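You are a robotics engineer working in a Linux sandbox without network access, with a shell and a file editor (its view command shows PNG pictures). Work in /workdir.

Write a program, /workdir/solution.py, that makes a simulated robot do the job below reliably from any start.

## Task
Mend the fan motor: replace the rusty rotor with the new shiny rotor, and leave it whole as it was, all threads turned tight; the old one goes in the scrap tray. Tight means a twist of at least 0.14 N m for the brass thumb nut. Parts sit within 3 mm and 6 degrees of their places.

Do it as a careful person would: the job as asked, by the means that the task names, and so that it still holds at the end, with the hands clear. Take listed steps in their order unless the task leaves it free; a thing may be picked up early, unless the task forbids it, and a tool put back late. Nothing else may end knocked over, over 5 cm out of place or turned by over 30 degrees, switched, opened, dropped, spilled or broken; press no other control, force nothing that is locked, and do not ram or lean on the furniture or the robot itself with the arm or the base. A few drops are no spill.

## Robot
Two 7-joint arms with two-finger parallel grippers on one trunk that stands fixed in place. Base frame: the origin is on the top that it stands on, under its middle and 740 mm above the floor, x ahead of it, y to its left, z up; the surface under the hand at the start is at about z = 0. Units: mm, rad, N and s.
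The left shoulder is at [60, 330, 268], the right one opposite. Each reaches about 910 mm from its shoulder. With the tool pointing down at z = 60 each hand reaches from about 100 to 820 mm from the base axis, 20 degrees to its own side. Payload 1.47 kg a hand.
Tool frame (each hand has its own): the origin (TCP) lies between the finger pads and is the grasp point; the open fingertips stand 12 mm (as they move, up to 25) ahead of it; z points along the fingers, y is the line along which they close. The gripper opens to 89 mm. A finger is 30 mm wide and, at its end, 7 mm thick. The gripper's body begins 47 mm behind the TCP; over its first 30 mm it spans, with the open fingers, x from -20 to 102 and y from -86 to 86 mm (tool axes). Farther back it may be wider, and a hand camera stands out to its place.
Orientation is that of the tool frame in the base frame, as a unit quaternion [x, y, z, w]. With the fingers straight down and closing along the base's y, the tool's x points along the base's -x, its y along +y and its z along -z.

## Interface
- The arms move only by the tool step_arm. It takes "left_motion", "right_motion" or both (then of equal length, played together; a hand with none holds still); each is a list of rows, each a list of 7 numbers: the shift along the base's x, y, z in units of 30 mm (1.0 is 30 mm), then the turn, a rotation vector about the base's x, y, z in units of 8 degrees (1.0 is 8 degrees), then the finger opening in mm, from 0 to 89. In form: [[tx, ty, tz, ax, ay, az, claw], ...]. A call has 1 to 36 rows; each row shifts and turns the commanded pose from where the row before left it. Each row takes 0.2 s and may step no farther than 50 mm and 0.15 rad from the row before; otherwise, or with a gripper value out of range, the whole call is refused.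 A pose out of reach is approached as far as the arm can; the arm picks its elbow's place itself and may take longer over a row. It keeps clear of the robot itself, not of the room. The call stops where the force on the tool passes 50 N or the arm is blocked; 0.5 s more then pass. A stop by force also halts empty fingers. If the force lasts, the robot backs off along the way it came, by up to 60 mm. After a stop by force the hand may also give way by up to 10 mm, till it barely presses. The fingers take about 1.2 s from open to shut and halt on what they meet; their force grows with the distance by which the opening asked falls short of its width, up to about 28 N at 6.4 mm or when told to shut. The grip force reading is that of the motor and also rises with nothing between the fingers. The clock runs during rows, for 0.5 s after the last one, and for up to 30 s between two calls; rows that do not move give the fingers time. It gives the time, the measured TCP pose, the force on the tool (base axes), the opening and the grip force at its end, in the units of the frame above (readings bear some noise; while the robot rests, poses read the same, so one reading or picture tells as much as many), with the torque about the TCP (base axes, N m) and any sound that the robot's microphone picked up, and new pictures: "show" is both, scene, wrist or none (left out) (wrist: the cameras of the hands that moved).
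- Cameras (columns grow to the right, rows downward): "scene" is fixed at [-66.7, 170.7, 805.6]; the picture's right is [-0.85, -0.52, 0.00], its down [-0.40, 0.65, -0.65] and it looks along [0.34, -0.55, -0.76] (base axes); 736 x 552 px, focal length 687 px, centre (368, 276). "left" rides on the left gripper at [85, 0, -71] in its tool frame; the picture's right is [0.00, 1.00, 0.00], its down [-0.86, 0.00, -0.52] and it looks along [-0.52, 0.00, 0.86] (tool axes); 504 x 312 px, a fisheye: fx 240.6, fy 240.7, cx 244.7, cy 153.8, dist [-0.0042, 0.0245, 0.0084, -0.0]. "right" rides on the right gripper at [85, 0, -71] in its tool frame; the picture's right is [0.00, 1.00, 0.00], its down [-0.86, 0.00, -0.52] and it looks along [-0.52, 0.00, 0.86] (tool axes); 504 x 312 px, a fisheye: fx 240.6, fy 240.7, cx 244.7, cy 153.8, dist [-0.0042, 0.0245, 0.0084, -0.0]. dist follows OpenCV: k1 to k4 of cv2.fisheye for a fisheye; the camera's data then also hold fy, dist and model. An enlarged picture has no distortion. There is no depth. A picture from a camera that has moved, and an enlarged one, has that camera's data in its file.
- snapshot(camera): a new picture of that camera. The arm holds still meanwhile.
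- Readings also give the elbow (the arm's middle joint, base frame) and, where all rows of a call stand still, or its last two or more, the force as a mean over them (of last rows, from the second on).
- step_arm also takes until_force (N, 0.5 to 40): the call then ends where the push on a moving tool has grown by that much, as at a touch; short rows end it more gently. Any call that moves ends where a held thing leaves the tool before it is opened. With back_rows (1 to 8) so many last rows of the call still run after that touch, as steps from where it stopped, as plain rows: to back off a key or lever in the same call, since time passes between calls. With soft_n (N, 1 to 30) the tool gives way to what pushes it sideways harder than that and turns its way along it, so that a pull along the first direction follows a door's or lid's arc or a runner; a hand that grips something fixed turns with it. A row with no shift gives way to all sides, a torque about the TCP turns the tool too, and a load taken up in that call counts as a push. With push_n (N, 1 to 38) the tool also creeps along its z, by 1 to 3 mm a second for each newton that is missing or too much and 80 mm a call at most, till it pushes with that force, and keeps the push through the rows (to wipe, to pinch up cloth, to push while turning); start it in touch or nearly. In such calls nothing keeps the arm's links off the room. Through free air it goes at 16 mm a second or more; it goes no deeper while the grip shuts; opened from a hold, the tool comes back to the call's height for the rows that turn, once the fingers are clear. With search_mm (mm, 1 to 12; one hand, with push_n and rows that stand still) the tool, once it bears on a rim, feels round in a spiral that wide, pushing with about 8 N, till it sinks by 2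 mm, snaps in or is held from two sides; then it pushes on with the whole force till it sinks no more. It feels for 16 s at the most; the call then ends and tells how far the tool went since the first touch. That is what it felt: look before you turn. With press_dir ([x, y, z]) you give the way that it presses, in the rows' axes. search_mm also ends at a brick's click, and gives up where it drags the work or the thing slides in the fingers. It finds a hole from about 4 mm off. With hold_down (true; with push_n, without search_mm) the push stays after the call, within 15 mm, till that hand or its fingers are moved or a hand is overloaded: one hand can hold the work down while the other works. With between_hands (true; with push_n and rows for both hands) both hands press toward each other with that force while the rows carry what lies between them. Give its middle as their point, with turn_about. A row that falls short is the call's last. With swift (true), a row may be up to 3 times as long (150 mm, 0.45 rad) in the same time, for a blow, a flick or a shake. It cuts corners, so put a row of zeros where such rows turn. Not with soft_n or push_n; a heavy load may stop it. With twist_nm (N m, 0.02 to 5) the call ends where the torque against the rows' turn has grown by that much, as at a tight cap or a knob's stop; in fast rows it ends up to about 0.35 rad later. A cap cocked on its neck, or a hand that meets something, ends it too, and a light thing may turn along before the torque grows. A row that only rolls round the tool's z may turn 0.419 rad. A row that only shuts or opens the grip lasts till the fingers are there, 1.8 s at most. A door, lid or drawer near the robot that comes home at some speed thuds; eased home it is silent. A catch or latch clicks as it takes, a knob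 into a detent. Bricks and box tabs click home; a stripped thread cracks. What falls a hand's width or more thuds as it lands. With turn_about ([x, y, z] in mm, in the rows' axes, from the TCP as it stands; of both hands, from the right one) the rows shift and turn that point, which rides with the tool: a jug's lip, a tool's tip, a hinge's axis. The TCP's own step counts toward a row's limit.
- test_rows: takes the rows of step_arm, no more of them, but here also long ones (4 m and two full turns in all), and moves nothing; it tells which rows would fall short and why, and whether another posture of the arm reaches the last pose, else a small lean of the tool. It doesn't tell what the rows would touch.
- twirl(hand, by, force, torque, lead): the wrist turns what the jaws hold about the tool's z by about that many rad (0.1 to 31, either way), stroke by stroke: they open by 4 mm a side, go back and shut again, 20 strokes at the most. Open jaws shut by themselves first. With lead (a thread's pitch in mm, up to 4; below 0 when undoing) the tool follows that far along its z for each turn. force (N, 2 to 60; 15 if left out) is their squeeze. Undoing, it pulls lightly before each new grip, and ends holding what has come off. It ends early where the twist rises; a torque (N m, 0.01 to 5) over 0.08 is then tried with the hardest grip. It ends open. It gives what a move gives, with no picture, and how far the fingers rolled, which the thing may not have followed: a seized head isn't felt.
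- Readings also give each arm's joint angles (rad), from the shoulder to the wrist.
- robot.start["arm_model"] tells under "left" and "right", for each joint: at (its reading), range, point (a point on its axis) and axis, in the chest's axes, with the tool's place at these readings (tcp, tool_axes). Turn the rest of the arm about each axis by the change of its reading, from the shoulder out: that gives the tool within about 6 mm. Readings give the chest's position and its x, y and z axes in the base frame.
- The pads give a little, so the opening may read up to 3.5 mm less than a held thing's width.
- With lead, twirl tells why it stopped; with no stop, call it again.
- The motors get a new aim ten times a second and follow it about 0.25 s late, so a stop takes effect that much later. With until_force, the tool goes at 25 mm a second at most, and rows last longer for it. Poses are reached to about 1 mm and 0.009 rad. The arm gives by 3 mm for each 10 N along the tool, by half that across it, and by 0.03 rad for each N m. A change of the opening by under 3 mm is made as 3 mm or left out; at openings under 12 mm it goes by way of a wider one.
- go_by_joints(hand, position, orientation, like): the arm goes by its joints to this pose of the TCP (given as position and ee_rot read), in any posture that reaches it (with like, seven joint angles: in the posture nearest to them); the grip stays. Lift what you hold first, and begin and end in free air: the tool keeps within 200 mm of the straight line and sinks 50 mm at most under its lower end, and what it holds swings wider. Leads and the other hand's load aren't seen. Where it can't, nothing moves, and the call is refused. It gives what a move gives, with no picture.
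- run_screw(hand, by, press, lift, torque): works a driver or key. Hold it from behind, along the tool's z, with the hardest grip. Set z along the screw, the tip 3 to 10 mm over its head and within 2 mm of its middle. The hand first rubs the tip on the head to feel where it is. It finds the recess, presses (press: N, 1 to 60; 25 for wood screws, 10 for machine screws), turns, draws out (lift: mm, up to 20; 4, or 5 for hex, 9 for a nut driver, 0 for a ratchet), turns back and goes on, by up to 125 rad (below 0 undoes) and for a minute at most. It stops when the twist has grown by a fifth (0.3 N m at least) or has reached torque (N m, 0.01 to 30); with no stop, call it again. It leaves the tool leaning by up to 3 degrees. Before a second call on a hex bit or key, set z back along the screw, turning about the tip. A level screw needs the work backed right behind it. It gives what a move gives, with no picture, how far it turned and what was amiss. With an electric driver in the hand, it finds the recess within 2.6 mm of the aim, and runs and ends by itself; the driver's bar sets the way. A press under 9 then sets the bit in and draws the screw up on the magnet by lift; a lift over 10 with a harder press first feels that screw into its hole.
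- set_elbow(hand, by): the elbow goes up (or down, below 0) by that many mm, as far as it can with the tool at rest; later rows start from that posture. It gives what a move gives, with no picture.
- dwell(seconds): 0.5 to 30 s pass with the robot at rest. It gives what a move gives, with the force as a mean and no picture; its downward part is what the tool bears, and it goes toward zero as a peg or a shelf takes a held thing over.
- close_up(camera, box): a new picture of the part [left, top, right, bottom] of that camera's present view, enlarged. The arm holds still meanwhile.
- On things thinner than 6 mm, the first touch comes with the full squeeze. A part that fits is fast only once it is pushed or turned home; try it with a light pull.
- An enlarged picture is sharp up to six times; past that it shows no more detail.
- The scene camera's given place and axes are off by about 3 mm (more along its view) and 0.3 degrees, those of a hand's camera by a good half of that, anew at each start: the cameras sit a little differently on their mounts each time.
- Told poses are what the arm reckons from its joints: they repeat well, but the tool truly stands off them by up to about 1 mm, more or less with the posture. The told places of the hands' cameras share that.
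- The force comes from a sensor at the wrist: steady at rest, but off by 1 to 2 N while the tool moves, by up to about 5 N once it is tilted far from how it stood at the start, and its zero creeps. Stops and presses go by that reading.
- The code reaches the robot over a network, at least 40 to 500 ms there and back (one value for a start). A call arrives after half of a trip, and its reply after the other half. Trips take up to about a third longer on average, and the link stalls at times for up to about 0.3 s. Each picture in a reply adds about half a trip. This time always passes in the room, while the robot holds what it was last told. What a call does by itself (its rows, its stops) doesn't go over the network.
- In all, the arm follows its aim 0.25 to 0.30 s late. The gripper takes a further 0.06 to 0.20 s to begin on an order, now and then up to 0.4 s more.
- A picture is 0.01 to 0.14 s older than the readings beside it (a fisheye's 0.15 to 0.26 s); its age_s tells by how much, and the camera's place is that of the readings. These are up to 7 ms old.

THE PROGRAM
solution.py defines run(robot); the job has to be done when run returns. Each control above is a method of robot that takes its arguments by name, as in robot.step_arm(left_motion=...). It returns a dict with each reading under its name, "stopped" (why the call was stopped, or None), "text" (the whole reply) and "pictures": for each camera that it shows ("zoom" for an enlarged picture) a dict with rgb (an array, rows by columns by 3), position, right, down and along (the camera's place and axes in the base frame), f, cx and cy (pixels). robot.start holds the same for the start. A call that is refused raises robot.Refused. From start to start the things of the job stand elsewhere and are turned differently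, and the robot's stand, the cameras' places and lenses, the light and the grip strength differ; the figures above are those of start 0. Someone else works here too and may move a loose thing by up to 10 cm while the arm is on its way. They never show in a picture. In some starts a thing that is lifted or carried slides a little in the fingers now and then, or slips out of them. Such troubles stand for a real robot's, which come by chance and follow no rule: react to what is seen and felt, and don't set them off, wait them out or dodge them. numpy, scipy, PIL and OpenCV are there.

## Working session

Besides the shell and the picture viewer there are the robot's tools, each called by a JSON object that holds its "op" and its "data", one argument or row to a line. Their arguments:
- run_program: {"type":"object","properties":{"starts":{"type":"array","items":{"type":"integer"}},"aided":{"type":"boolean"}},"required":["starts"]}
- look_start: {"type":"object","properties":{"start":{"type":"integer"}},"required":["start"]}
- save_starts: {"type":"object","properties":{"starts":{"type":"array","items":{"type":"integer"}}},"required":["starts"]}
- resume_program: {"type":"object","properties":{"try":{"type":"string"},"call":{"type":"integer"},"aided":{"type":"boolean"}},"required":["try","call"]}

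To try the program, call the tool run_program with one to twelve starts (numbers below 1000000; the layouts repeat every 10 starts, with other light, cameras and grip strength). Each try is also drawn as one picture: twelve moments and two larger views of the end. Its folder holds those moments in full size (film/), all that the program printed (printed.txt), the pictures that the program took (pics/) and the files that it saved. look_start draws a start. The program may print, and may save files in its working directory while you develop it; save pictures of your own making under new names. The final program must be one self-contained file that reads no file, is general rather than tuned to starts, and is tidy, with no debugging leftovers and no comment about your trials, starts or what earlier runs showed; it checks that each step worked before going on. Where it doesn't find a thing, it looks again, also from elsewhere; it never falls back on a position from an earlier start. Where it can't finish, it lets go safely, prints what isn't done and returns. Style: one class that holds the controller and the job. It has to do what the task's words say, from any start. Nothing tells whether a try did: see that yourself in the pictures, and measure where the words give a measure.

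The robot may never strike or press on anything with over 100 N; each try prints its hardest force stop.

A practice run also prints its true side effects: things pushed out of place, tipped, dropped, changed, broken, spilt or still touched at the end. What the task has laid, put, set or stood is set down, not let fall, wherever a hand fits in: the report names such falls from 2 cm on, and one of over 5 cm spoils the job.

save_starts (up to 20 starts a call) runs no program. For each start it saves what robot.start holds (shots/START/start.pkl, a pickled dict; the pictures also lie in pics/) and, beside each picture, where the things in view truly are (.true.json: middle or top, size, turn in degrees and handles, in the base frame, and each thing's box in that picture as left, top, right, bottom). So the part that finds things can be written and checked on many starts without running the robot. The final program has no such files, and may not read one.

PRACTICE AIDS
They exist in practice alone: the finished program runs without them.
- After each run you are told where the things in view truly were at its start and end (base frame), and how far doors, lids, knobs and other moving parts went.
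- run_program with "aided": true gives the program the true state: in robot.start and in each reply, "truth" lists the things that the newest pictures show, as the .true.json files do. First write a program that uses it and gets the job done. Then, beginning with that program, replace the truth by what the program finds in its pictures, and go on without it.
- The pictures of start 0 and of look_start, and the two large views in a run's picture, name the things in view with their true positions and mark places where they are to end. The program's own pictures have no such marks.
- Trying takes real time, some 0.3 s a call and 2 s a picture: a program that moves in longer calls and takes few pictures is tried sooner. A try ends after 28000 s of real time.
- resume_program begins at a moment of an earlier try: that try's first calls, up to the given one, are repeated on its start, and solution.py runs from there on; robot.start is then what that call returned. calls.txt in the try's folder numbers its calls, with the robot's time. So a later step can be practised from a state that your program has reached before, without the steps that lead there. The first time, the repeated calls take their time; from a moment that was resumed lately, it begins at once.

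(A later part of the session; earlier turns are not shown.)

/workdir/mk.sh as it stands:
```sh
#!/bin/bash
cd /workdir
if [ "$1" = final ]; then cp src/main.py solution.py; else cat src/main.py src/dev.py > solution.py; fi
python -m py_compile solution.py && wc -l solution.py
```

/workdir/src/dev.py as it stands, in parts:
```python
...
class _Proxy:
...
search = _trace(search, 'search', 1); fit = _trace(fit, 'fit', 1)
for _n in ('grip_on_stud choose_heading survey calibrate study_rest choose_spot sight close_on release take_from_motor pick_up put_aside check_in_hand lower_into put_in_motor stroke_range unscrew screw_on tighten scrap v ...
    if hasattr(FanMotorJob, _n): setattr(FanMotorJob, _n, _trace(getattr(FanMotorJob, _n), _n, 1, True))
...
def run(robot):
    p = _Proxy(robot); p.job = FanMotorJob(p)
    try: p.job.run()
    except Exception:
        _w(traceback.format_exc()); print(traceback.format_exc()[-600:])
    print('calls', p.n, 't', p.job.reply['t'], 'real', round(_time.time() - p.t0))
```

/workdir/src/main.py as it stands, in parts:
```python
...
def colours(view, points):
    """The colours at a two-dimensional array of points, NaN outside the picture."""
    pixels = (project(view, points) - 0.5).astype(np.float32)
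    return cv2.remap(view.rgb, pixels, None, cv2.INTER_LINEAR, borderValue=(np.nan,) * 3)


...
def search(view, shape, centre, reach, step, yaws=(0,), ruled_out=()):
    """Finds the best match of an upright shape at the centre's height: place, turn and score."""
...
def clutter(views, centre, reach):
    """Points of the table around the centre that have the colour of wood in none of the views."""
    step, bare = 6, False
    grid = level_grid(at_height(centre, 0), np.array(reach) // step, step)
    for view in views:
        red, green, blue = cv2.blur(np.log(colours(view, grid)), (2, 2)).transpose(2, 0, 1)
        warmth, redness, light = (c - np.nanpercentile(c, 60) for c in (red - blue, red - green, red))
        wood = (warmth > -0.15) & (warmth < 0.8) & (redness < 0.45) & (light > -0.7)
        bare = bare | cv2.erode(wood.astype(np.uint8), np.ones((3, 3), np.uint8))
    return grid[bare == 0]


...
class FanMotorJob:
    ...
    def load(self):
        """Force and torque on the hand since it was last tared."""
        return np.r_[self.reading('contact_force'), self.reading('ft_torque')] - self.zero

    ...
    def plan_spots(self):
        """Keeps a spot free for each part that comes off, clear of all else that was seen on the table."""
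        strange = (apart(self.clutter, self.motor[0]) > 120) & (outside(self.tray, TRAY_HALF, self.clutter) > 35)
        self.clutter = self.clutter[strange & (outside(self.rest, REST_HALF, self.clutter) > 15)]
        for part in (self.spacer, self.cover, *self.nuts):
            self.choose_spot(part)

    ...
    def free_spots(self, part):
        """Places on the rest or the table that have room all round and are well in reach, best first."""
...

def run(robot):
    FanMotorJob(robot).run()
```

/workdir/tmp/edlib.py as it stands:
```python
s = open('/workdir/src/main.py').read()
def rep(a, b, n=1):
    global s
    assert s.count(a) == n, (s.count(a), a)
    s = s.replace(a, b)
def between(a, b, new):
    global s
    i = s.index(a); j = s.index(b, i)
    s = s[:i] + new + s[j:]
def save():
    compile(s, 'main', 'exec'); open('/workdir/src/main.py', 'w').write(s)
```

View /workdir/tmp/m.png

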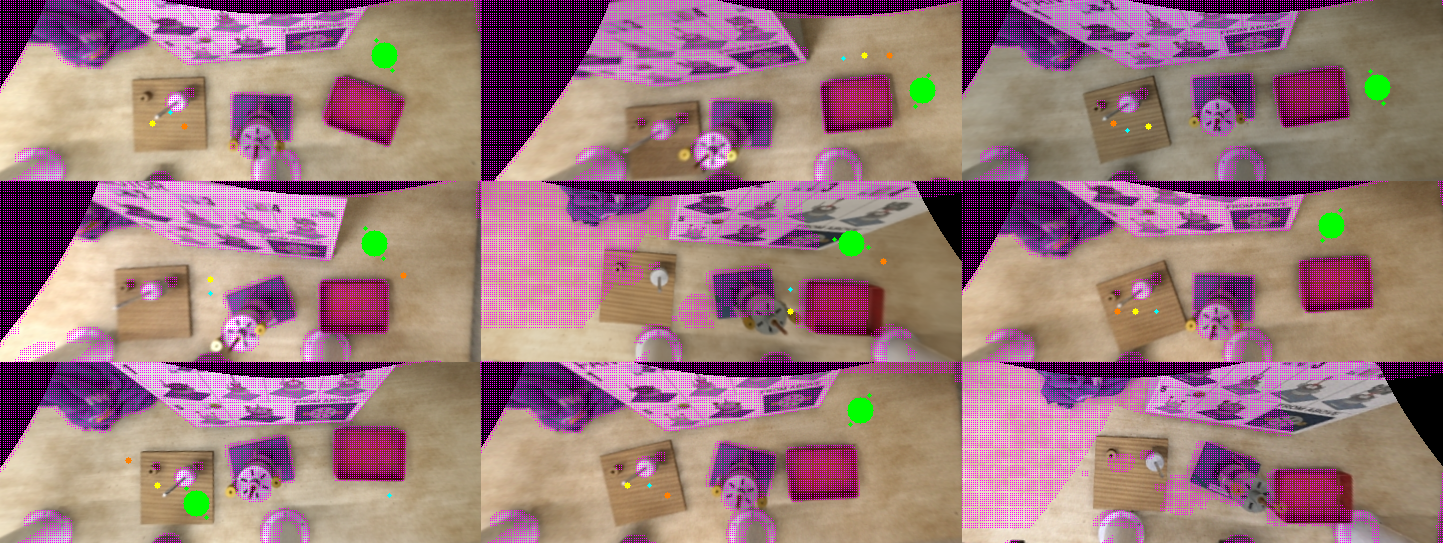

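```bash
cd /workdir && cat > tmp/ed3.py <<'E'
from edlib import *
rep("cv2.blur(np.log(colours(view, grid)), (2, 2))", "cv2.GaussianBlur(np.log(colours(view, grid)), (3, 3), 0.6)")
rep("for part in (self.spacer, self.cover, *self.nuts):\n            self.choose_spot", "for part in (self.cover, self.spacer, *self.nuts):\n            self.choose_spot")
save()
E
cd tmp && python ed3.py && cd .. && python tmp/t5.py 2>&1
```

```text
[260 110   0] 30 52 | [ 360 -610    0] 0 195 | [190 -30  10] 0 77 | [ 160 -110   10] 0 27 | 0 0.7
[ 380 -400    0] -60 113 | [ 380 -470    0] -45 134 | [ 280 -560    0] 0 103 | [ 370 -340    0] -60 95 | 1 0.6
[170  50  10] 45 56 | [ 400 -580    0] -30 207 | [170 -70  10] 0 67 | [200  20  10] 60 86 | 2 0.8
[240 -20   0] 90 126 | [160   0   0] -60 45 | [ 360 -460    0] 0 112 | [200   0   0] 105 85 | 3 0.7
[210 670   0] 0 140 | [350 650   0] 0 217 | [270 580   0] 0 111 | [170 620   0] 0 95 | 4 0.5
[290  70   0] 135 102 | [ 390 -560    0] -15 187 | [150 -70  10] 0 51 | [170  40  10] -60 60 | 5 0.9
[320   0   0] 60 175 | [170  30  10] 15 58 | [140 -80  10] -120 46 | [200 -10  10] 75 85 | 6 0.6
[160  30  10] -75 48 | [ 360 -620    0] 0 202 | [160 -70  10] 0 60 | [190   0  10] 75 75 | 8 0.9
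[150 610   0] 0 79 | [260 630   0] 0 146 | [290 520   0] 0 83 | [210 590   0] 0 85 | 9 0.4
```

View /workdir/tmp/m.png

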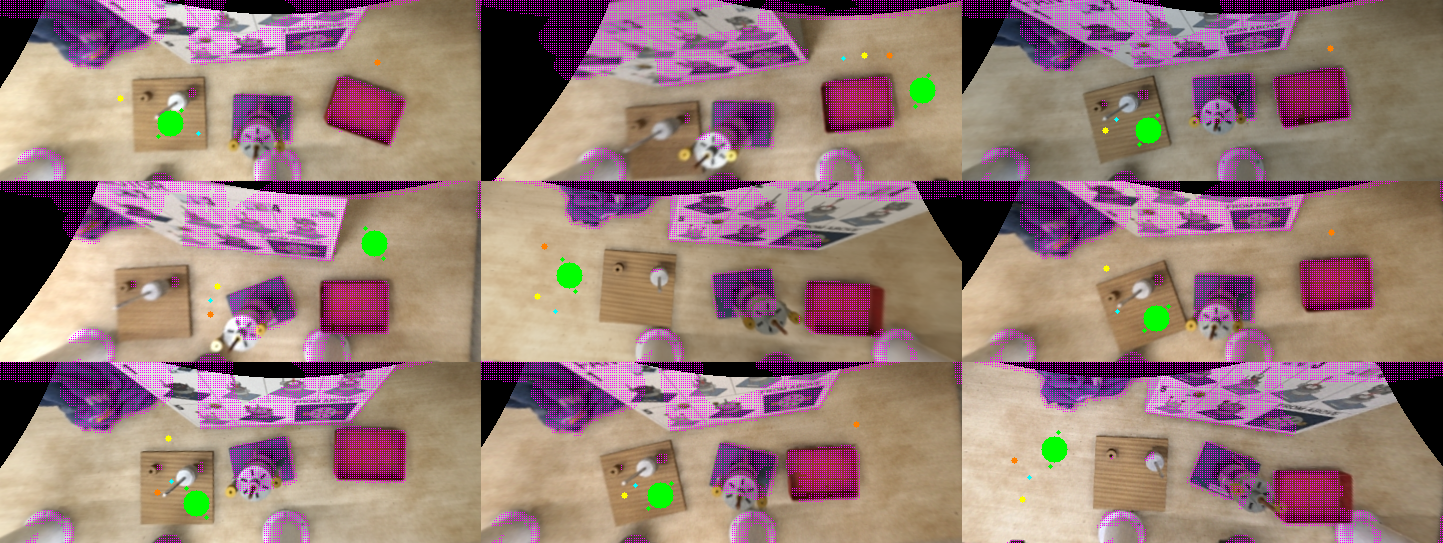

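```bash
cd /workdir && python - <<'E'
s=open('src/dev.py').read()
s=s.replace("'grip_on_stud choose_heading survey","'locate fetch insert put_on run_down take_off cover_is_on plan_spots grip_on_stud choose_heading survey")
s=s.replace("def run(robot):\n    p = _Proxy(robot); p.job = FanMotorJob(p)\n","""import copy as _copy
_STATES = {}; _RESUME = None
def _keep(name):
    fn = getattr(FanMotorJob, name)
    def g(self, *a, **k):
        _STATES.setdefault((self.robot.n, name, a[0].name if a else ''), _pickle.dumps({k_: v for k_, v in vars(self).items() if k_ not in ('robot', 'reply')}))
        return fn(self, *a, **k)
    setattr(FanMotorJob, name, g)
for _n in 'take_off put_aside scrap put_on pick_up insert run_down recover'.split(): _keep(_n)
def _slim(start):
    return {k: ({c: {**p, 'rgb': np.zeros(p['rgb'].shape, np.uint8)} for c, p in v.items()} if k == 'pictures' else v) for k, v in start.items() if k != 'truth'}
def run(robot):
    p = _Proxy(robot); p.job = FanMotorJob(p)
    if _RESUME:
        import base64, zlib
        p.n, state, p.start = _pickle.loads(zlib.decompress(base64.b64decode(_RESUME)))
        vars(p.job).update(_pickle.loads(state))
        fresh = FanMotorJob(p)
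        for a, b in zip(p.job.parts, fresh.parts):
            for k, v in vars(b).items():
                if k not in ('place', 'rot', 'seat', 'spot', 'in_motor', 'handled'): setattr(a, k, v)
""")
s=s.replace("print(traceback.format_exc()[-600:])","print(traceback.format_exc().strip().split('\\n')[-1])")
s+="    _pickle.dump((_STATES, _slim(p.start)), open('states.pkl', 'wb'))\n"
open('src/dev.py','w').write(s)
E
cat > mkres.py <<'E'
"""mkres.py RUN CALL experiment.py : builds solution.py that resumes with the job's state at that call"""
import sys, pickle, zlib, base64
states, start = pickle.load(open(f'runs/{sys.argv[1]}/states.pkl', 'rb'))
if len(sys.argv) < 3: print(' '.join('%d:%s(%s)' % k for k in states)); sys.exit()
n = int(sys.argv[2]); key = [k for k in states if k[0] == n][0]
blob = base64.b64encode(zlib.compress(pickle.dumps((n, states[key], start)), 9))
open('solution.py', 'w').write(open('src/main.py').read() + open('src/dev.py').read() + f'_RESUME = {blob!r}\n' + open(sys.argv[3]).read())
print(key, len(blob))
E
./mk.sh dev; python -m pyflakes src/main.py 2>&1 | head
```

```text
1090 solution.py
python3.13: No module named pyflakes
```

{"op": "run_program", "data": {
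  "starts": [41,45,48,49,60,61,62,63,64,66,67,69],
  "aided": true
}}

```text
start 41: the program ran to its end; ended at 725 s after 356 calls; force stops 0; side effects: none; picture: runs/017_start41/film.png
truly, at the start (base frame, mm): fan motor body middle [189.0, -61.0, 63.0], turned -91.0 degrees; shiny rotor middle [203.0, 101.0, 75.0], turned -85.0 degrees; motor end cover middle [189.0, -61.0, 111.0], turned -91.0 degrees; brass thumb nut middle [191.0, -13.0, 122.0], turned -91.0 degrees; brass thumb nut middle [188.0, -109.0, 122.0], turned -91.0 degrees; rusty rotor middle [189.0, -61.0, 103.0], turned -91.0 degrees; scrap tray top [250.0, -376.0, 4.0], turned -84.0 degrees; fan motor leaflet middle [422.0, -18.0, 133.0], turned -80.0 degrees; scrap tray middle [250.0, -376.0, 16.0], turned -84.0 degrees; motor parts rest middle [143.0, 151.0, 15.0], turned -85.0 degrees
truly, at the end (base frame, mm): fan motor body middle [190.0, -61.0, 63.0], turned -91.0 degrees; shiny rotor middle [190.0, -61.0, 103.0], turned -107.0 degrees; motor end cover middle [190.0, -61.0, 111.0], turned -91.0 degrees; brass thumb nut middle [191.0, -13.0, 123.0], turned -167.0 degrees; brass thumb nut middle [189.0, -109.0, 123.0], turned -173.0 degrees; rusty rotor middle [255.0, -351.0, 26.0], turned 180.0 degrees; scrap tray top [250.0, -374.0, 4.0], turned -84.0 degrees; fan motor leaflet middle [422.0, -18.0, 133.0], turned -80.0 degrees; motor parts rest middle [143.0, 151.0, 15.0], turned -85.0 degrees; blue work t-shirt middle [436.0, 358.0, 43.0], its own corners (two of the hem, then the upper outer ends) [[560.0, 302.0, 2.0], [442.0, 360.0, 1.0], [454.0, 491.0, 1.0], [456.0, 247.0, 1.0]], the middle of its top edge [316.0, 379.0, 4.0], 14% lying open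; scrap tray middle [250.0, -374.0, 16.0], turned -84.0 degrees
calls 356 t 724.3 real 1792

start 45: the program ran to its end; ended at 925 s after 435 calls; force stops 0; side effects: fm rotor is still touched; picture: runs/017_start45/film.png
truly, at the start (base frame, mm): fan motor body middle [210.0, -261.0, 63.0], turned -92.0 degrees; shiny rotor middle [257.0, -70.0, 75.0], turned -70.0 degrees; motor end cover middle [210.0, -261.0, 111.0], turned -92.0 degrees; brass thumb nut middle [212.0, -213.0, 122.0], turned -92.0 degrees; brass thumb nut middle [209.0, -309.0, 122.0], turned -92.0 degrees; rusty rotor middle [210.0, -261.0, 103.0], turned -92.0 degrees; scrap tray top [253.0, -564.0, 4.0], turned -86.0 degrees; fan motor leaflet middle [485.0, -229.0, 133.0], turned -87.0 degrees; blue work t-shirt middle [443.0, 166.0, 43.0], its own corners (two of the hem, then the upper outer ends) [[568.0, 113.0, 2.0], [449.0, 169.0, 1.0], [458.0, 300.0, 1.0], [466.0, 56.0, 1.0]], the middle of its top edge [323.0, 185.0, 4.0], 14% lying open; motor parts rest middle [186.0, -37.0, 15.0], turned -70.0 degrees; scrap tray middle [253.0, -564.0, 16.0], turned -86.0 degrees
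truly, at the end (base frame, mm): fan motor body middle [210.0, -261.0, 63.0], turned -92.0 degrees; shiny rotor middle [247.0, -79.0, 132.0], turned -75.0 degrees; nylon spacer middle [299.0, 40.0, 8.0], turned 14.0 degrees; motor end cover middle [146.0, -69.0, 31.0], turned -47.0 degrees; brass thumb nut middle [390.0, -560.0, 8.0], turned 117.0 degrees; brass thumb nut middle [380.0, -629.0, 8.0], turned 153.0 degrees; rusty rotor middle [251.0, -547.0, 26.0], turned -176.0 degrees; scrap tray top [253.0, -564.0, 4.0], turned -86.0 degrees; motor parts rest middle [182.0, -36.0, 15.0], turned -71.0 degrees; fan motor leaflet middle [485.0, -229.0, 133.0], turned -87.0 degrees; blue work t-shirt middle [443.0, 166.0, 43.0], its own corners (two of the hem, then the upper outer ends) [[568.0, 113.0, 2.0], [449.0, 169.0, 1.0], [458.0, 300.0, 1.0], [466.0, 56.0, 1.0]], the middle of its top edge [323.0, 185.0, 4.0], 14% lying open
RuntimeError: the shiny rotor cannot be set down
calls 435 t 924.6 real 2215

start 48: the program ran to its end; ended at 668 s after 375 calls; force stops 0; side effects: none; picture: runs/017_start48/film.png
truly, at the start (base frame, mm): fan motor body middle [232.0, -304.0, 63.0], turned -104.0 degrees; shiny rotor middle [263.0, -70.0, 75.0], turned -77.0 degrees; motor end cover middle [232.0, -304.0, 111.0], turned -104.0 degrees; brass thumb nut middle [243.0, -257.0, 122.0], turned -104.0 degrees; brass thumb nut middle [220.0, -350.0, 122.0], turned -104.0 degrees; rusty rotor middle [232.0, -304.0, 103.0], turned -104.0 degrees; scrap tray top [231.0, -517.0, 4.0], turned -87.0 degrees; blue work t-shirt middle [458.0, 138.0, 43.0], its own corners (two of the hem, then the upper outer ends) [[583.0, 84.0, 2.0], [464.0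, 141.0, 1.0], [475.0, 272.0, 1.0], [480.0, 28.0, 1.0]], the middle of its top edge [338.0, 158.0, 4.0], 14% lying open; fan motor leaflet middle [470.0, -291.0, 133.0], turned -81.0 degrees; motor parts rest middle [197.0, -28.0, 15.0], turned -77.0 degrees; scrap tray middle [231.0, -517.0, 16.0], turned -87.0 degrees
truly, at the end (base frame, mm): fan motor body middle [231.0, -304.0, 63.0], turned -104.0 degrees; shiny rotor middle [231.0, -303.0, 103.0], turned -141.0 degrees; motor end cover middle [231.0, -304.0, 111.0], turned -104.0 degrees; brass thumb nut middle [243.0, -257.0, 123.0], turned 152.0 degrees; brass thumb nut middle [219.0, -350.0, 123.0], turned -177.0 degrees; rusty rotor middle [231.0, -536.0, 26.0], turned -177.0 degrees; scrap tray top [231.0, -517.0, 4.0], turned -87.0 degrees; fan motor leaflet middle [470.0, -291.0, 133.0], turned -81.0 degrees; scrap tray middle [231.0, -517.0, 16.0], turned -87.0 degrees; motor parts rest middle [197.0, -29.0, 15.0], turned -77.0 degrees; blue work t-shirt middle [458.0, 138.0, 43.0], its own corners (two of the hem, then the upper outer ends) [[583.0, 84.0, 2.0], [464.0, 141.0, 1.0], [475.0, 272.0, 1.0], [480.0, 28.0, 1.0]], the middle of its top edge [338.0, 158.0, 4.0], 14% lying open
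calls 375 t 667.9 real 1680

start 49: the program ran to its end; ended at 735 s after 433 calls; force stops 0; side effects: none; picture: runs/017_start49/film.png
truly, at the start (base frame, mm): fan motor body middle [226.0, 43.0, 63.0], turned -112.0 degrees; shiny rotor middle [277.0, 247.0, 75.0], turned -92.0 degrees; motor end cover middle [226.0, 43.0, 111.0], turned -112.0 degrees; brass thumb nut middle [245.0, 88.0, 122.0], turned -112.0 degrees; brass thumb nut middle [208.0, -1.0, 122.0], turned -112.0 degrees; rusty rotor middle [226.0, 43.0, 103.0], turned -112.0 degrees; scrap tray top [169.0, -186.0, 4.0], turned -90.0 degrees; fan motor leaflet middle [459.0, 43.0, 133.0], turned -99.0 degrees; blue work t-shirt middle [516.0, 434.0, 43.0], its own corners (two of the hem, then the upper outer ends) [[626.0, 354.0, 2.0], [522.0, 435.0, 1.0], [560.0, 561.0, 1.0], [513.0, 322.0, 1.0]], the middle of its top edge [403.0, 479.0, 4.0], 14% lying open; motor parts rest middle [224.0, 305.0, 15.0], turned -92.0 degrees
truly, at the end (base frame, mm): fan motor body middle [226.0, 44.0, 63.0], turned -112.0 degrees; shiny rotor middle [226.0, 44.0, 103.0], turned -102.0 degrees; motor end cover middle [226.0, 43.0, 111.0], turned -112.0 degrees; brass thumb nut middle [244.0, 88.0, 123.0], turned -178.0 degrees; brass thumb nut middle [208.0, -1.0, 123.0], turned -127.0 degrees; rusty rotor middle [171.0, -162.0, 26.0], turned 179.0 degrees; scrap tray top [169.0, -182.0, 4.0], turned -90.0 degrees; fan motor leaflet middle [459.0, 43.0, 133.0], turned -99.0 degrees; scrap tray middle [169.0, -182.0, 16.0], turned -90.0 degrees; motor parts rest middle [224.0, 305.0, 15.0], turned -92.0 degrees
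calls 431 t 734.9 real 1803

start 60: the program ran to its end; ended at 674 s after 356 calls; force stops 0; side effects: none; picture: runs/017_start60/film.png
truly, at the start (base frame, mm): fan motor body middle [207.0, -288.0, 63.0], turned -92.0 degrees; shiny rotor middle [272.0, -86.0, 75.0], turned -88.0 degrees; motor end cover middle [207.0, -288.0, 111.0], turned -92.0 degrees; brass thumb nut middle [209.0, -241.0, 122.0], turned -92.0 degrees; brass thumb nut middle [206.0, -336.0, 122.0], turned -92.0 degrees; rusty rotor middle [207.0, -288.0, 103.0], turned -92.0 degrees; scrap tray top [231.0, -563.0, 4.0], turned -109.0 degrees; blue work t-shirt middle [464.0, 145.0, 43.0], its own corners (two of the hem, then the upper outer ends) [[587.0, 86.0, 2.0], [471.0, 148.0, 1.0], [486.0, 278.0, 1.0], [481.0, 35.0, 1.0]], the middle of its top edge [345.0, 170.0, 4.0], 14% lying open; fan motor leaflet middle [473.0, -287.0, 133.0], turned -84.0 degrees; scrap tray middle [231.0, -563.0, 16.0], turned -109.0 degrees; motor parts rest middle [215.0, -34.0, 15.0], turned -88.0 degrees
truly, at the end (base frame, mm): fan motor body middle [208.0, -289.0, 63.0], turned -91.0 degrees; shiny rotor middle [208.0, -288.0, 103.0], turned -151.0 degrees; motor end cover middle [208.0, -288.0, 111.0], turned -91.0 degrees; brass thumb nut middle [209.0, -241.0, 123.0], turned -168.0 degrees; brass thumb nut middle [207.0, -337.0, 123.0], turned -172.0 degrees; rusty rotor middle [237.0, -546.0, 26.0], turned 161.0 degrees; scrap tray top [231.0, -563.0, 4.0], turned -109.0 degrees; fan motor leaflet middle [473.0, -287.0, 133.0], turned -84.0 degrees; motor parts rest middle [215.0, -33.0, 15.0], turned -88.0 degrees; scrap tray middle [231.0, -563.0,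 16.0], turned -109.0 degrees; blue work t-shirt middle [464.0, 145.0, 43.0], its own corners (two of the hem, then the upper outer ends) [[587.0, 86.0, 2.0], [471.0, 148.0, 1.0], [486.0, 278.0, 1.0], [481.0, 35.0, 1.0]], the middle of its top edge [345.0, 170.0, 4.0], 14% lying open
calls 356 t 674.2 real 1739

start 61: the program ran to its end; ended at 703 s after 359 calls; force stops 0; side effects: none; picture: runs/017_start61/film.png
truly, at the start (base frame, mm): fan motor body middle [189.0, -61.0, 63.0], turned -91.0 degrees; shiny rotor middle [203.0, 101.0, 75.0], turned -85.0 degrees; motor end cover middle [189.0, -61.0, 111.0], turned -91.0 degrees; brass thumb nut middle [191.0, -13.0, 122.0], turned -91.0 degrees; brass thumb nut middle [188.0, -109.0, 122.0], turned -91.0 degrees; rusty rotor middle [189.0, -61.0, 103.0], turned -91.0 degrees; scrap tray top [250.0, -376.0, 4.0], turned -84.0 degrees; fan motor leaflet middle [422.0, -18.0, 133.0], turned -80.0 degrees; scrap tray middle [250.0, -376.0, 16.0], turned -84.0 degrees; motor parts rest middle [143.0, 151.0, 15.0], turned -85.0 degrees
truly, at the end (base frame, mm): fan motor body middle [190.0, -61.0, 63.0], turned -91.0 degrees; shiny rotor middle [190.0, -60.0, 103.0], turned -121.0 degrees; motor end cover middle [190.0, -60.0, 111.0], turned -91.0 degrees; brass thumb nut middle [191.0, -13.0, 123.0], turned -170.0 degrees; brass thumb nut middle [189.0, -109.0, 123.0], turned -173.0 degrees; rusty rotor middle [253.0, -343.0, 29.0], turned 172.0 degrees; scrap tray top [250.0, -375.0, 4.0], turned -84.0 degrees; fan motor leaflet middle [422.0, -18.0, 133.0], turned -80.0 degrees; motor parts rest middle [143.0, 150.0, 15.0], turned -85.0 degrees; blue work t-shirt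 middle [436.0, 358.0, 43.0], its own corners (two of the hem, then the upper outer ends) [[560.0, 302.0, 2.0], [442.0, 360.0, 1.0], [454.0, 491.0, 1.0], [456.0, 247.0, 1.0]], the middle of its top edge [316.0, 379.0, 4.0], 14% lying open; scrap tray middle [250.0, -375.0, 16.0], turned -84.0 degrees
calls 359 t 702.6 real 1775

start 62: the program ran to its end; ended at 714 s after 358 calls; force stops 0; side effects: none; picture: runs/017_start62/film.png
truly, at the start (base frame, mm): fan motor body middle [261.0, -281.0, 63.0], turned -86.0 degrees; shiny rotor middle [268.0, -54.0, 75.0], turned -76.0 degrees; motor end cover middle [261.0, -281.0, 111.0], turned -86.0 degrees; brass thumb nut middle [258.0, -234.0, 122.0], turned -86.0 degrees; brass thumb nut middle [265.0, -329.0, 122.0], turned -86.0 degrees; rusty rotor middle [261.0, -281.0, 103.0], turned -86.0 degrees; scrap tray top [269.0, -518.0, 4.0], turned -81.0 degrees; scrap tray middle [269.0, -518.0, 16.0], turned -81.0 degrees; fan motor leaflet middle [465.0, -229.0, 133.0], turned -82.0 degrees; blue work t-shirt middle [457.0, 137.0, 43.0], its own corners (two of the hem, then the upper outer ends) [[582.0, 83.0, 2.0], [463.0, 140.0, 1.0], [474.0, 271.0, 1.0], [478.0, 27.0, 1.0]], the middle of its top edge [338.0, 157.0, 4.0], 14% lying open; motor parts rest middle [201.0, -15.0, 15.0], turned -76.0 degrees
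truly, at the end (base frame, mm): fan motor body middle [261.0, -284.0, 63.0], turned -85.0 degrees; shiny rotor middle [261.0, -284.0, 103.0], turned 124.0 degrees; motor end cover middle [261.0, -284.0, 111.0], turned -85.0 degrees; brass thumb nut middle [257.0, -236.0, 123.0], turned -153.0 degrees; brass thumb nut middle [265.0, -331.0, 123.0], turned -174.0 degrees; rusty rotor middle [265.0, -503.0, 26.0], turned -171.0 degrees; scrap tray top [269.0, -518.0, 4.0], turned -81.0 degrees; fan motor leaflet middle [465.0, -229.0, 133.0], turned -82.0 degrees; scrap tray middle [269.0, -518.0, 16.0], turned -81.0 degrees; motor parts rest middle [201.0, -15.0, 15.0], turned -76.0 degrees; blue work t-shirt middle [457.0, 137.0, 43.0], its own corners (two of the hem, then the upper outer ends) [[582.0, 83.0, 2.0], [463.0, 140.0, 1.0], [474.0, 271.0, 1.0], [478.0, 27.0, 1.0]], the middle of its top edge [338.0, 157.0, 4.0], 14% lying open
calls 358 t 713.7 real 1768

start 63: the program ran to its end; ended at 711 s after 361 calls; force stops 0; side effects: none; picture: runs/017_start63/film.png
truly, at the start (base frame, mm): fan motor body middle [185.0, -146.0, 63.0], turned -70.0 degrees; shiny rotor middle [251.0, 100.0, 75.0], turned -87.0 degrees; motor end cover middle [185.0, -146.0, 111.0], turned -70.0 degrees; brass thumb nut middle [168.0, -101.0, 122.0], turned -70.0 degrees; brass thumb nut middle [201.0, -191.0, 122.0], turned -70.0 degrees; rusty rotor middle [185.0, -146.0, 103.0], turned -70.0 degrees; scrap tray top [192.0, -399.0, 4.0], turned -89.0 degrees; fan motor leaflet middle [430.0, -140.0, 133.0], turned -96.0 degrees; scrap tray middle [192.0, -399.0, 16.0], turned -89.0 degrees; motor parts rest middle [192.0, 152.0, 15.0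], turned -87.0 degrees
truly, at the end (base frame, mm): fan motor body middle [185.0, -146.0, 63.0], turned -70.0 degrees; shiny rotor middle [185.0, -146.0, 103.0], turned -97.0 degrees; motor end cover middle [185.0, -146.0, 111.0], turned -70.0 degrees; brass thumb nut middle [168.0, -101.0, 123.0], turned 64.0 degrees; brass thumb nut middle [201.0, -191.0, 123.0], turned -156.0 degrees; rusty rotor middle [198.0, -417.0, 26.0], turned -178.0 degrees; scrap tray top [192.0, -399.0, 4.0], turned -89.0 degrees; fan motor leaflet middle [449.0, -149.0, 133.0], turned -91.0 degrees; scrap tray middle [192.0, -399.0, 16.0], turned -89.0 degrees; motor parts rest middle [192.0, 152.0, 15.0], turned -87.0 degrees; blue work t-shirt middle [481.0, 287.0, 43.0], its own corners (two of the hem, then the upper outer ends) [[596.0, 214.0, 2.0], [487.0, 289.0, 1.0], [518.0, 417.0, 1.0], [485.0, 175.0, 1.0]], the middle of its top edge [366.0, 325.0, 4.0], 14% lying open
calls 361 t 710.9 real 1776

start 64: the program ran to its end; ended at 988 s after 503 calls; force stops 0; side effects: none; picture: runs/017_start64/film.png
truly, at the start (base frame, mm): fan motor body middle [219.0, 93.0, 63.0], turned -84.0 degrees; shiny rotor middle [286.0, 328.0, 75.0], turned -94.0 degrees; motor end cover middle [219.0, 93.0, 111.0], turned -84.0 degrees; brass thumb nut middle [214.0, 141.0, 122.0], turned -84.0 degrees; brass thumb nut middle [225.0, 45.0, 122.0], turned -84.0 degrees; rusty rotor middle [219.0, 93.0, 103.0], turned -84.0 degrees; scrap tray top [186.0, -169.0, 4.0], turned -93.0 degrees; fan motor leaflet middle [451.0, 85.0, 133.0], turned -94.0 degrees; motor parts rest middle [235.0, 387.0, 15.0], turned -94.0 degrees; blue work t-shirt middle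 [518.0, 467.0, 43.0], its own corners (two of the hem, then the upper outer ends) [[629.0, 387.0, 2.0], [525.0, 468.0, 1.0], [562.0, 594.0, 1.0], [516.0, 355.0, 1.0]], the middle of its top edge [405.0, 511.0, 4.0], 14% lying open; scrap tray middle [186.0, -169.0, 16.0], turned -93.0 degrees
truly, at the end (base frame, mm): fan motor body middle [220.0, 93.0, 63.0], turned -83.0 degrees; shiny rotor middle [220.0, 93.0, 103.0], turned -42.0 degrees; motor end cover middle [220.0, 93.0, 111.0], turned -83.0 degrees; brass thumb nut middle [214.0, 140.0, 123.0], turned -167.0 degrees; brass thumb nut middle [226.0, 45.0, 123.0], turned -113.0 degrees; rusty rotor middle [184.0, -151.0, 26.0], turned 176.0 degrees; scrap tray top [186.0, -169.0, 4.0], turned -93.0 degrees; fan motor leaflet middle [451.0, 85.0, 133.0], turned -94.0 degrees; scrap tray middle [186.0, -169.0, 16.0], turned -93.0 degrees; motor parts rest middle [234.0, 388.0, 15.0], turned -94.0 degrees
the shiny rotor slipped out of the fingers
the cover slipped out of the fingers
calls 502 t 988.1 real 2437

start 66: the program ran to its end; ended at 686 s after 360 calls; force stops 0; side effects: none; picture: runs/017_start66/film.png
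truly, at the start (base frame, mm): fan motor body middle [252.0, -264.0, 63.0], turned -78.0 degrees; shiny rotor middle [240.0, -85.0, 75.0], turned -90.0 degrees; motor end cover middle [252.0, -264.0, 111.0], turned -78.0 degrees; brass thumb nut middle [242.0, -217.0, 122.0], turned -78.0 degrees; brass thumb nut middle [262.0, -311.0, 122.0], turned -78.0 degrees; rusty rotor middle [252.0, -264.0, 103.0], turned -78.0 degrees; scrap tray top [281.0, -554.0, 4.0], turned -91.0 degrees; fan motor leaflet middle [456.0, -293.0, 133.0], turned -88.0 degrees; scrap tray middle [281.0, -554.0, 16.0], turned -91.0 degrees; blue work t-shirt middle [462.0, 152.0, 43.0], its own corners (two of the hem, then the upper outer ends) [[586.0, 96.0, 2.0], [468.0, 155.0, 1.0], [480.0, 285.0, 1.0], [482.0, 42.0, 1.0]], the middle of its top edge [343.0, 174.0, 4.0], 14% lying open; motor parts rest middle [185.0, -30.0, 15.0], turned -90.0 degrees
truly, at the end (base frame, mm): fan motor body middle [252.0, -264.0, 63.0], turned -79.0 degrees; shiny rotor middle [252.0, -264.0, 103.0], turned -124.0 degrees; motor end cover middle [252.0, -263.0, 111.0], turned -79.0 degrees; brass thumb nut middle [243.0, -217.0, 123.0], turned -151.0 degrees; brass thumb nut middle [262.0, -311.0, 123.0], turned -157.0 degrees; rusty rotor middle [280.0, -572.0, 26.0], turned 179.0 degrees; scrap tray top [281.0, -554.0, 4.0], turned -91.0 degrees; fan motor leaflet middle [456.0, -293.0, 133.0], turned -88.0 degrees; motor parts rest middle [185.0, -30.0, 15.0], turned -90.0 degrees; scrap tray middle [281.0, -554.0, 16.0], turned -91.0 degrees; blue work t-shirt middle [462.0, 152.0, 43.0], its own corners (two of the hem, then the upper outer ends) [[586.0, 96.0, 2.0], [468.0, 155.0,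 1.0], [480.0, 285.0, 1.0], [482.0, 42.0, 1.0]], the middle of its top edge [343.0, 174.0, 4.0], 14% lying open
calls 359 t 686.1 real 1722

start 67: the program ran to its end; ended at 840 s after 438 calls; force stops 0; side effects: none; picture: runs/017_start67/film.png
truly, at the start (base frame, mm): fan motor body middle [205.0, -322.0, 63.0], turned -78.0 degrees; shiny rotor middle [229.0, -110.0, 75.0], turned -87.0 degrees; motor end cover middle [205.0, -322.0, 111.0], turned -78.0 degrees; brass thumb nut middle [194.0, -275.0, 122.0], turned -78.0 degrees; brass thumb nut middle [215.0, -368.0, 122.0], turned -78.0 degrees; rusty rotor middle [205.0, -322.0, 103.0], turned -78.0 degrees; scrap tray top [202.0, -551.0, 4.0], turned -66.0 degrees; scrap tray middle [202.0, -551.0, 16.0], turned -66.0 degrees; blue work t-shirt middle [473.0, 119.0, 43.0], its own corners (two of the hem, then the upper outer ends) [[592.0, 53.0, 2.0], [479.0, 121.0, 1.0], [501.0, 250.0, 1.0], [484.0, 7.0, 1.0]], the middle of its top edge [355.0, 150.0, 4.0], 14% lying open; motor parts rest middle [171.0, -57.0, 15.0], turned -87.0 degrees; fan motor leaflet middle [470.0, -298.0, 133.0], turned -73.0 degrees
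truly, at the end (base frame, mm): fan motor body middle [205.0, -322.0, 63.0], turned -77.0 degrees; shiny rotor middle [205.0, -322.0, 103.0], turned -145.0 degrees; motor end cover middle [205.0, -322.0, 111.0], turned -77.0 degrees; brass thumb nut middle [194.0, -275.0, 123.0], turned -80.0 degrees; brass thumb nut middle [215.0, -369.0, 123.0], turned 121.0 degrees; rusty rotor middle [213.0, -571.0, 26.0], turned -156.0 degrees; scrap tray top [203.0, -554.0, 4.0], turned -66.0 degrees; fan motor leaflet middle [470.0, -298.0, 133.0], turned -73.0 degrees; scrap tray middle [203.0, -554.0, 16.0], turned -66.0 degrees; motor parts rest middle [171.0, -57.0, 15.0], turned -87.0 degrees; blue work t-shirt middle [473.0, 119.0, 43.0], its own corners (two of the hem, then the upper outer ends) [[592.0, 53.0, 2.0], [479.0, 121.0, 1.0], [501.0, 250.0, 1.0], [484.0, 7.0, 1.0]], the middle of its top edge [355.0, 150.0, 4.0], 14% lying open
the second nut slipped out of the fingers
the spacer slipped out of the fingers
calls 438 t 840.1 real 2033

start 69: the program ran to its end; ended at 1046 s after 489 calls; force stops 0; side effects: none; picture: runs/017_start69/film.png
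truly, at the start (base frame, mm): fan motor body middle [226.0, 43.0, 63.0], turned -112.0 degrees; shiny rotor middle [277.0, 247.0, 75.0], turned -92.0 degrees; motor end cover middle [226.0, 43.0, 111.0], turned -112.0 degrees; brass thumb nut middle [245.0, 88.0, 122.0], turned -112.0 degrees; brass thumb nut middle [208.0, -1.0, 122.0], turned -112.0 degrees; rusty rotor middle [226.0, 43.0, 103.0], turned -112.0 degrees; scrap tray top [169.0, -186.0, 4.0], turned -90.0 degrees; fan motor leaflet middle [459.0, 43.0, 133.0], turned -99.0 degrees; motor parts rest middle [224.0, 305.0, 15.0], turned -92.0 degrees; blue work t-shirt middle [516.0, 434.0, 43.0], its own corners (two of the hem, then the upper outer ends) [[626.0, 354.0, 2.0], [522.0, 435.0, 1.0], [560.0, 561.0, 1.0], [513.0, 322.0, 1.0]], the middle of its top edge [403.0, 479.0, 4.0], 14% lying open
truly, at the end (base frame, mm): fan motor body middle [228.0, 45.0, 63.0], turned -111.0 degrees; shiny rotor middle [228.0, 44.0, 103.0], turned -28.0 degrees; motor end cover middle [228.0, 44.0, 111.0], turned -111.0 degrees; brass thumb nut middle [245.0, 89.0, 123.0], turned 154.0 degrees; brass thumb nut middle [211.0, 0.0, 123.0], turned 173.0 degrees; rusty rotor middle [167.0, -167.0, 26.0], turned 179.0 degrees; scrap tray top [169.0, -186.0, 4.0], turned -90.0 degrees; fan motor leaflet middle [459.0, 43.0, 133.0], turned -99.0 degrees; scrap tray middle [169.0, -186.0, 16.0], turned -90.0 degrees; motor parts rest middle [223.0, 305.0, 15.0], turned -93.0 degrees
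calls 487 t 1045.5 real 2524
```

```bash
cd /workdir
cat > ev.sh <<'E'
#!/bin/bash
# ev.sh rundir : compact list of notable events
python - "$1" <<'P'
import sys,re
n=0; out=[]
for l in open(f'runs/{sys.argv[1]}/log.txt'):
    w=l.split()
    if not w: continue
    if w[0].isdigit(): n=int(w[0])
    if w[0]=='==' and w[1] in('sight','insert','close_on','recover','tighten','grip_on_stud'): cur={w[1]:' '.join(w[2:5])[:18]}; last={**globals().get('last',{}),**cur}
    if w[0]=='==' and w[1]=='recover': out.append(f'{n}:SLIP {last["recover"]}')
    if w[0]=='->' and w[-1]=='False': out.append(f'{n}:{w[1]}-({last.get(w[1],"").split("(")[0].strip()})')
    if 'search_mm' in l: out.append(f'{n}:spiral')
    if 'REFUSED' in l: out.append(f'{n}:REFUSED')
    if 'heard' in l: out.append(f'{n}:'+re.search(r'heard: \w+',l).group(0))
    if 'out of reach' in l and ' test ' not in l: out.append(f'{n}:short')
prev=None
for l in open(f'runs/{sys.argv[1]}/hold.txt'):
    m=re.match(r'(\d+) (.*) \[(.*)\] tilt (\w+)',l); v=[float(x) for x in m[3].split()]
    big=(abs(v[0])>2.2 or abs(v[1])>2.2 or abs(v[2])>2.5 or int(m[4])>3) and max(map(abs,v))<30 and 'rusty' not in m[2]
    if big and prev!=m[2]: out.append(f'{m[1]}:HOLD {m[2]} {v} t{m[4]}')
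    prev=m[2] if big else None
print(sys.argv[1],' | '.join(sorted(out,key=lambda s:int(s.split(':')[0]))))
P
E
chmod +x ev.sh; for d in runs/017_*; do ./ev.sh $(basename $d); done
```

```text
017_start41 
017_start45 94:HOLD second nut [-0.1, 0.1, 4.5] t0 | 177:HOLD shiny rotor [-1.9, 0.4, 4.3] t1 | 184:spiral | 187:spiral | 190:insert-(shiny rotor) | 199:spiral | 202:spiral | 207:insert-(shiny rotor) | 216:spiral | 242:spiral | 245:spiral | 248:insert-(shiny rotor) | 257:spiral | 260:spiral | 263:insert-(shiny rotor) | 272:spiral | 275:insert-(shiny rotor) | 284:spiral | 297:sight-(shiny rotor 5) | 306:sight-(shiny rotor 5) | 328:spiral | 331:insert-(shiny rotor) | 340:spiral | 343:insert-(shiny rotor) | 352:spiral | 378:spiral | 381:insert-(shiny rotor) | 390:spiral | 393:insert-(shiny rotor) | 402:spiral | 405:spiral | 408:insert-(shiny rotor) | 417:spiral | 420:spiral | 423:insert-(shiny rotor) | 432:spiral | 435:insert-(shiny rotor)
017_start48 137:HOLD spacer [-0.3, -0.3, -2.6] t1 | 196:sight-(spacer 5) | 200:sight-(spacer 12) | 276:spiral
017_start49 1:short | 3:short | 7:REFUSED | 204:REFUSED | 276:sight-(cover 5) | 280:sight-(cover 12)
017_start60 
017_start61 234:spiral
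017_start62 80:HOLD second nut [2.6, -0.8, -0.3] t0 | 90:HOLD second nut [2.4, 0.2, 0.3] t0 | 92:HOLD second nut [2.3, -0.3, -0.2] t0 | 334:HOLD first nut [1.0, 0.0, -2.6] t0
017_start63 2:short
017_start64 1:short | 135:HOLD spacer [-0.6, -0.4, -3.0] t1 | 147:REFUSED | 177:HOLD shiny rotor [-1.8, 0.1, 6.7] t0 | 184:spiral | 187:spiral | 190:insert-(shiny rotor) | 199:spiral | 202:spiral | 205:insert-(shiny rotor) | 214:spiral | 217:spiral | 236:SLIP shiny rotor | 297:SLIP cover | 297:HOLD cover [-0.1, 0.2, 23.9] t0 | 320:spiral | 323:spiral | 329:cover_is_on-() | 342:HOLD cover [0.0, -0.3, 2.9] t0 | 372:spiral | 410:HOLD second nut [-0.9, -0.0, -2.2] t15 | 459:spiral
017_start66 94:REFUSED
017_start67 12:short | 89:SLIP second nut | 158:SLIP spacer | 158:HOLD spacer [-0.6, 0.2, 23.7] t0 | 169:sight-(spacer 5) | 173:sight-(spacer 12) | 298:insert-(cover) | 307:spiral | 310:spiral | 340:spiral
017_start69 1:short | 3:short | 7:REFUSED | 148:REFUSED | 179:HOLD shiny rotor [0.1, 0.1, 2.9] t2 | 186:spiral | 189:spiral | 192:insert-(shiny rotor) | 192:HOLD shiny rotor [0.1, 0.4, 2.6] t1 | 201:spiral | 204:spiral | 207:insert-(shiny rotor) | 240:spiral | 243:spiral | 246:insert-(shiny rotor) | 247:HOLD shiny rotor [-2.3, 0.3, 1.7] t1 | 255:spiral | 286:sight-(cover 12) | 314:spiral | 320:cover_is_on-() | 388:spiral | 450:spiral
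```

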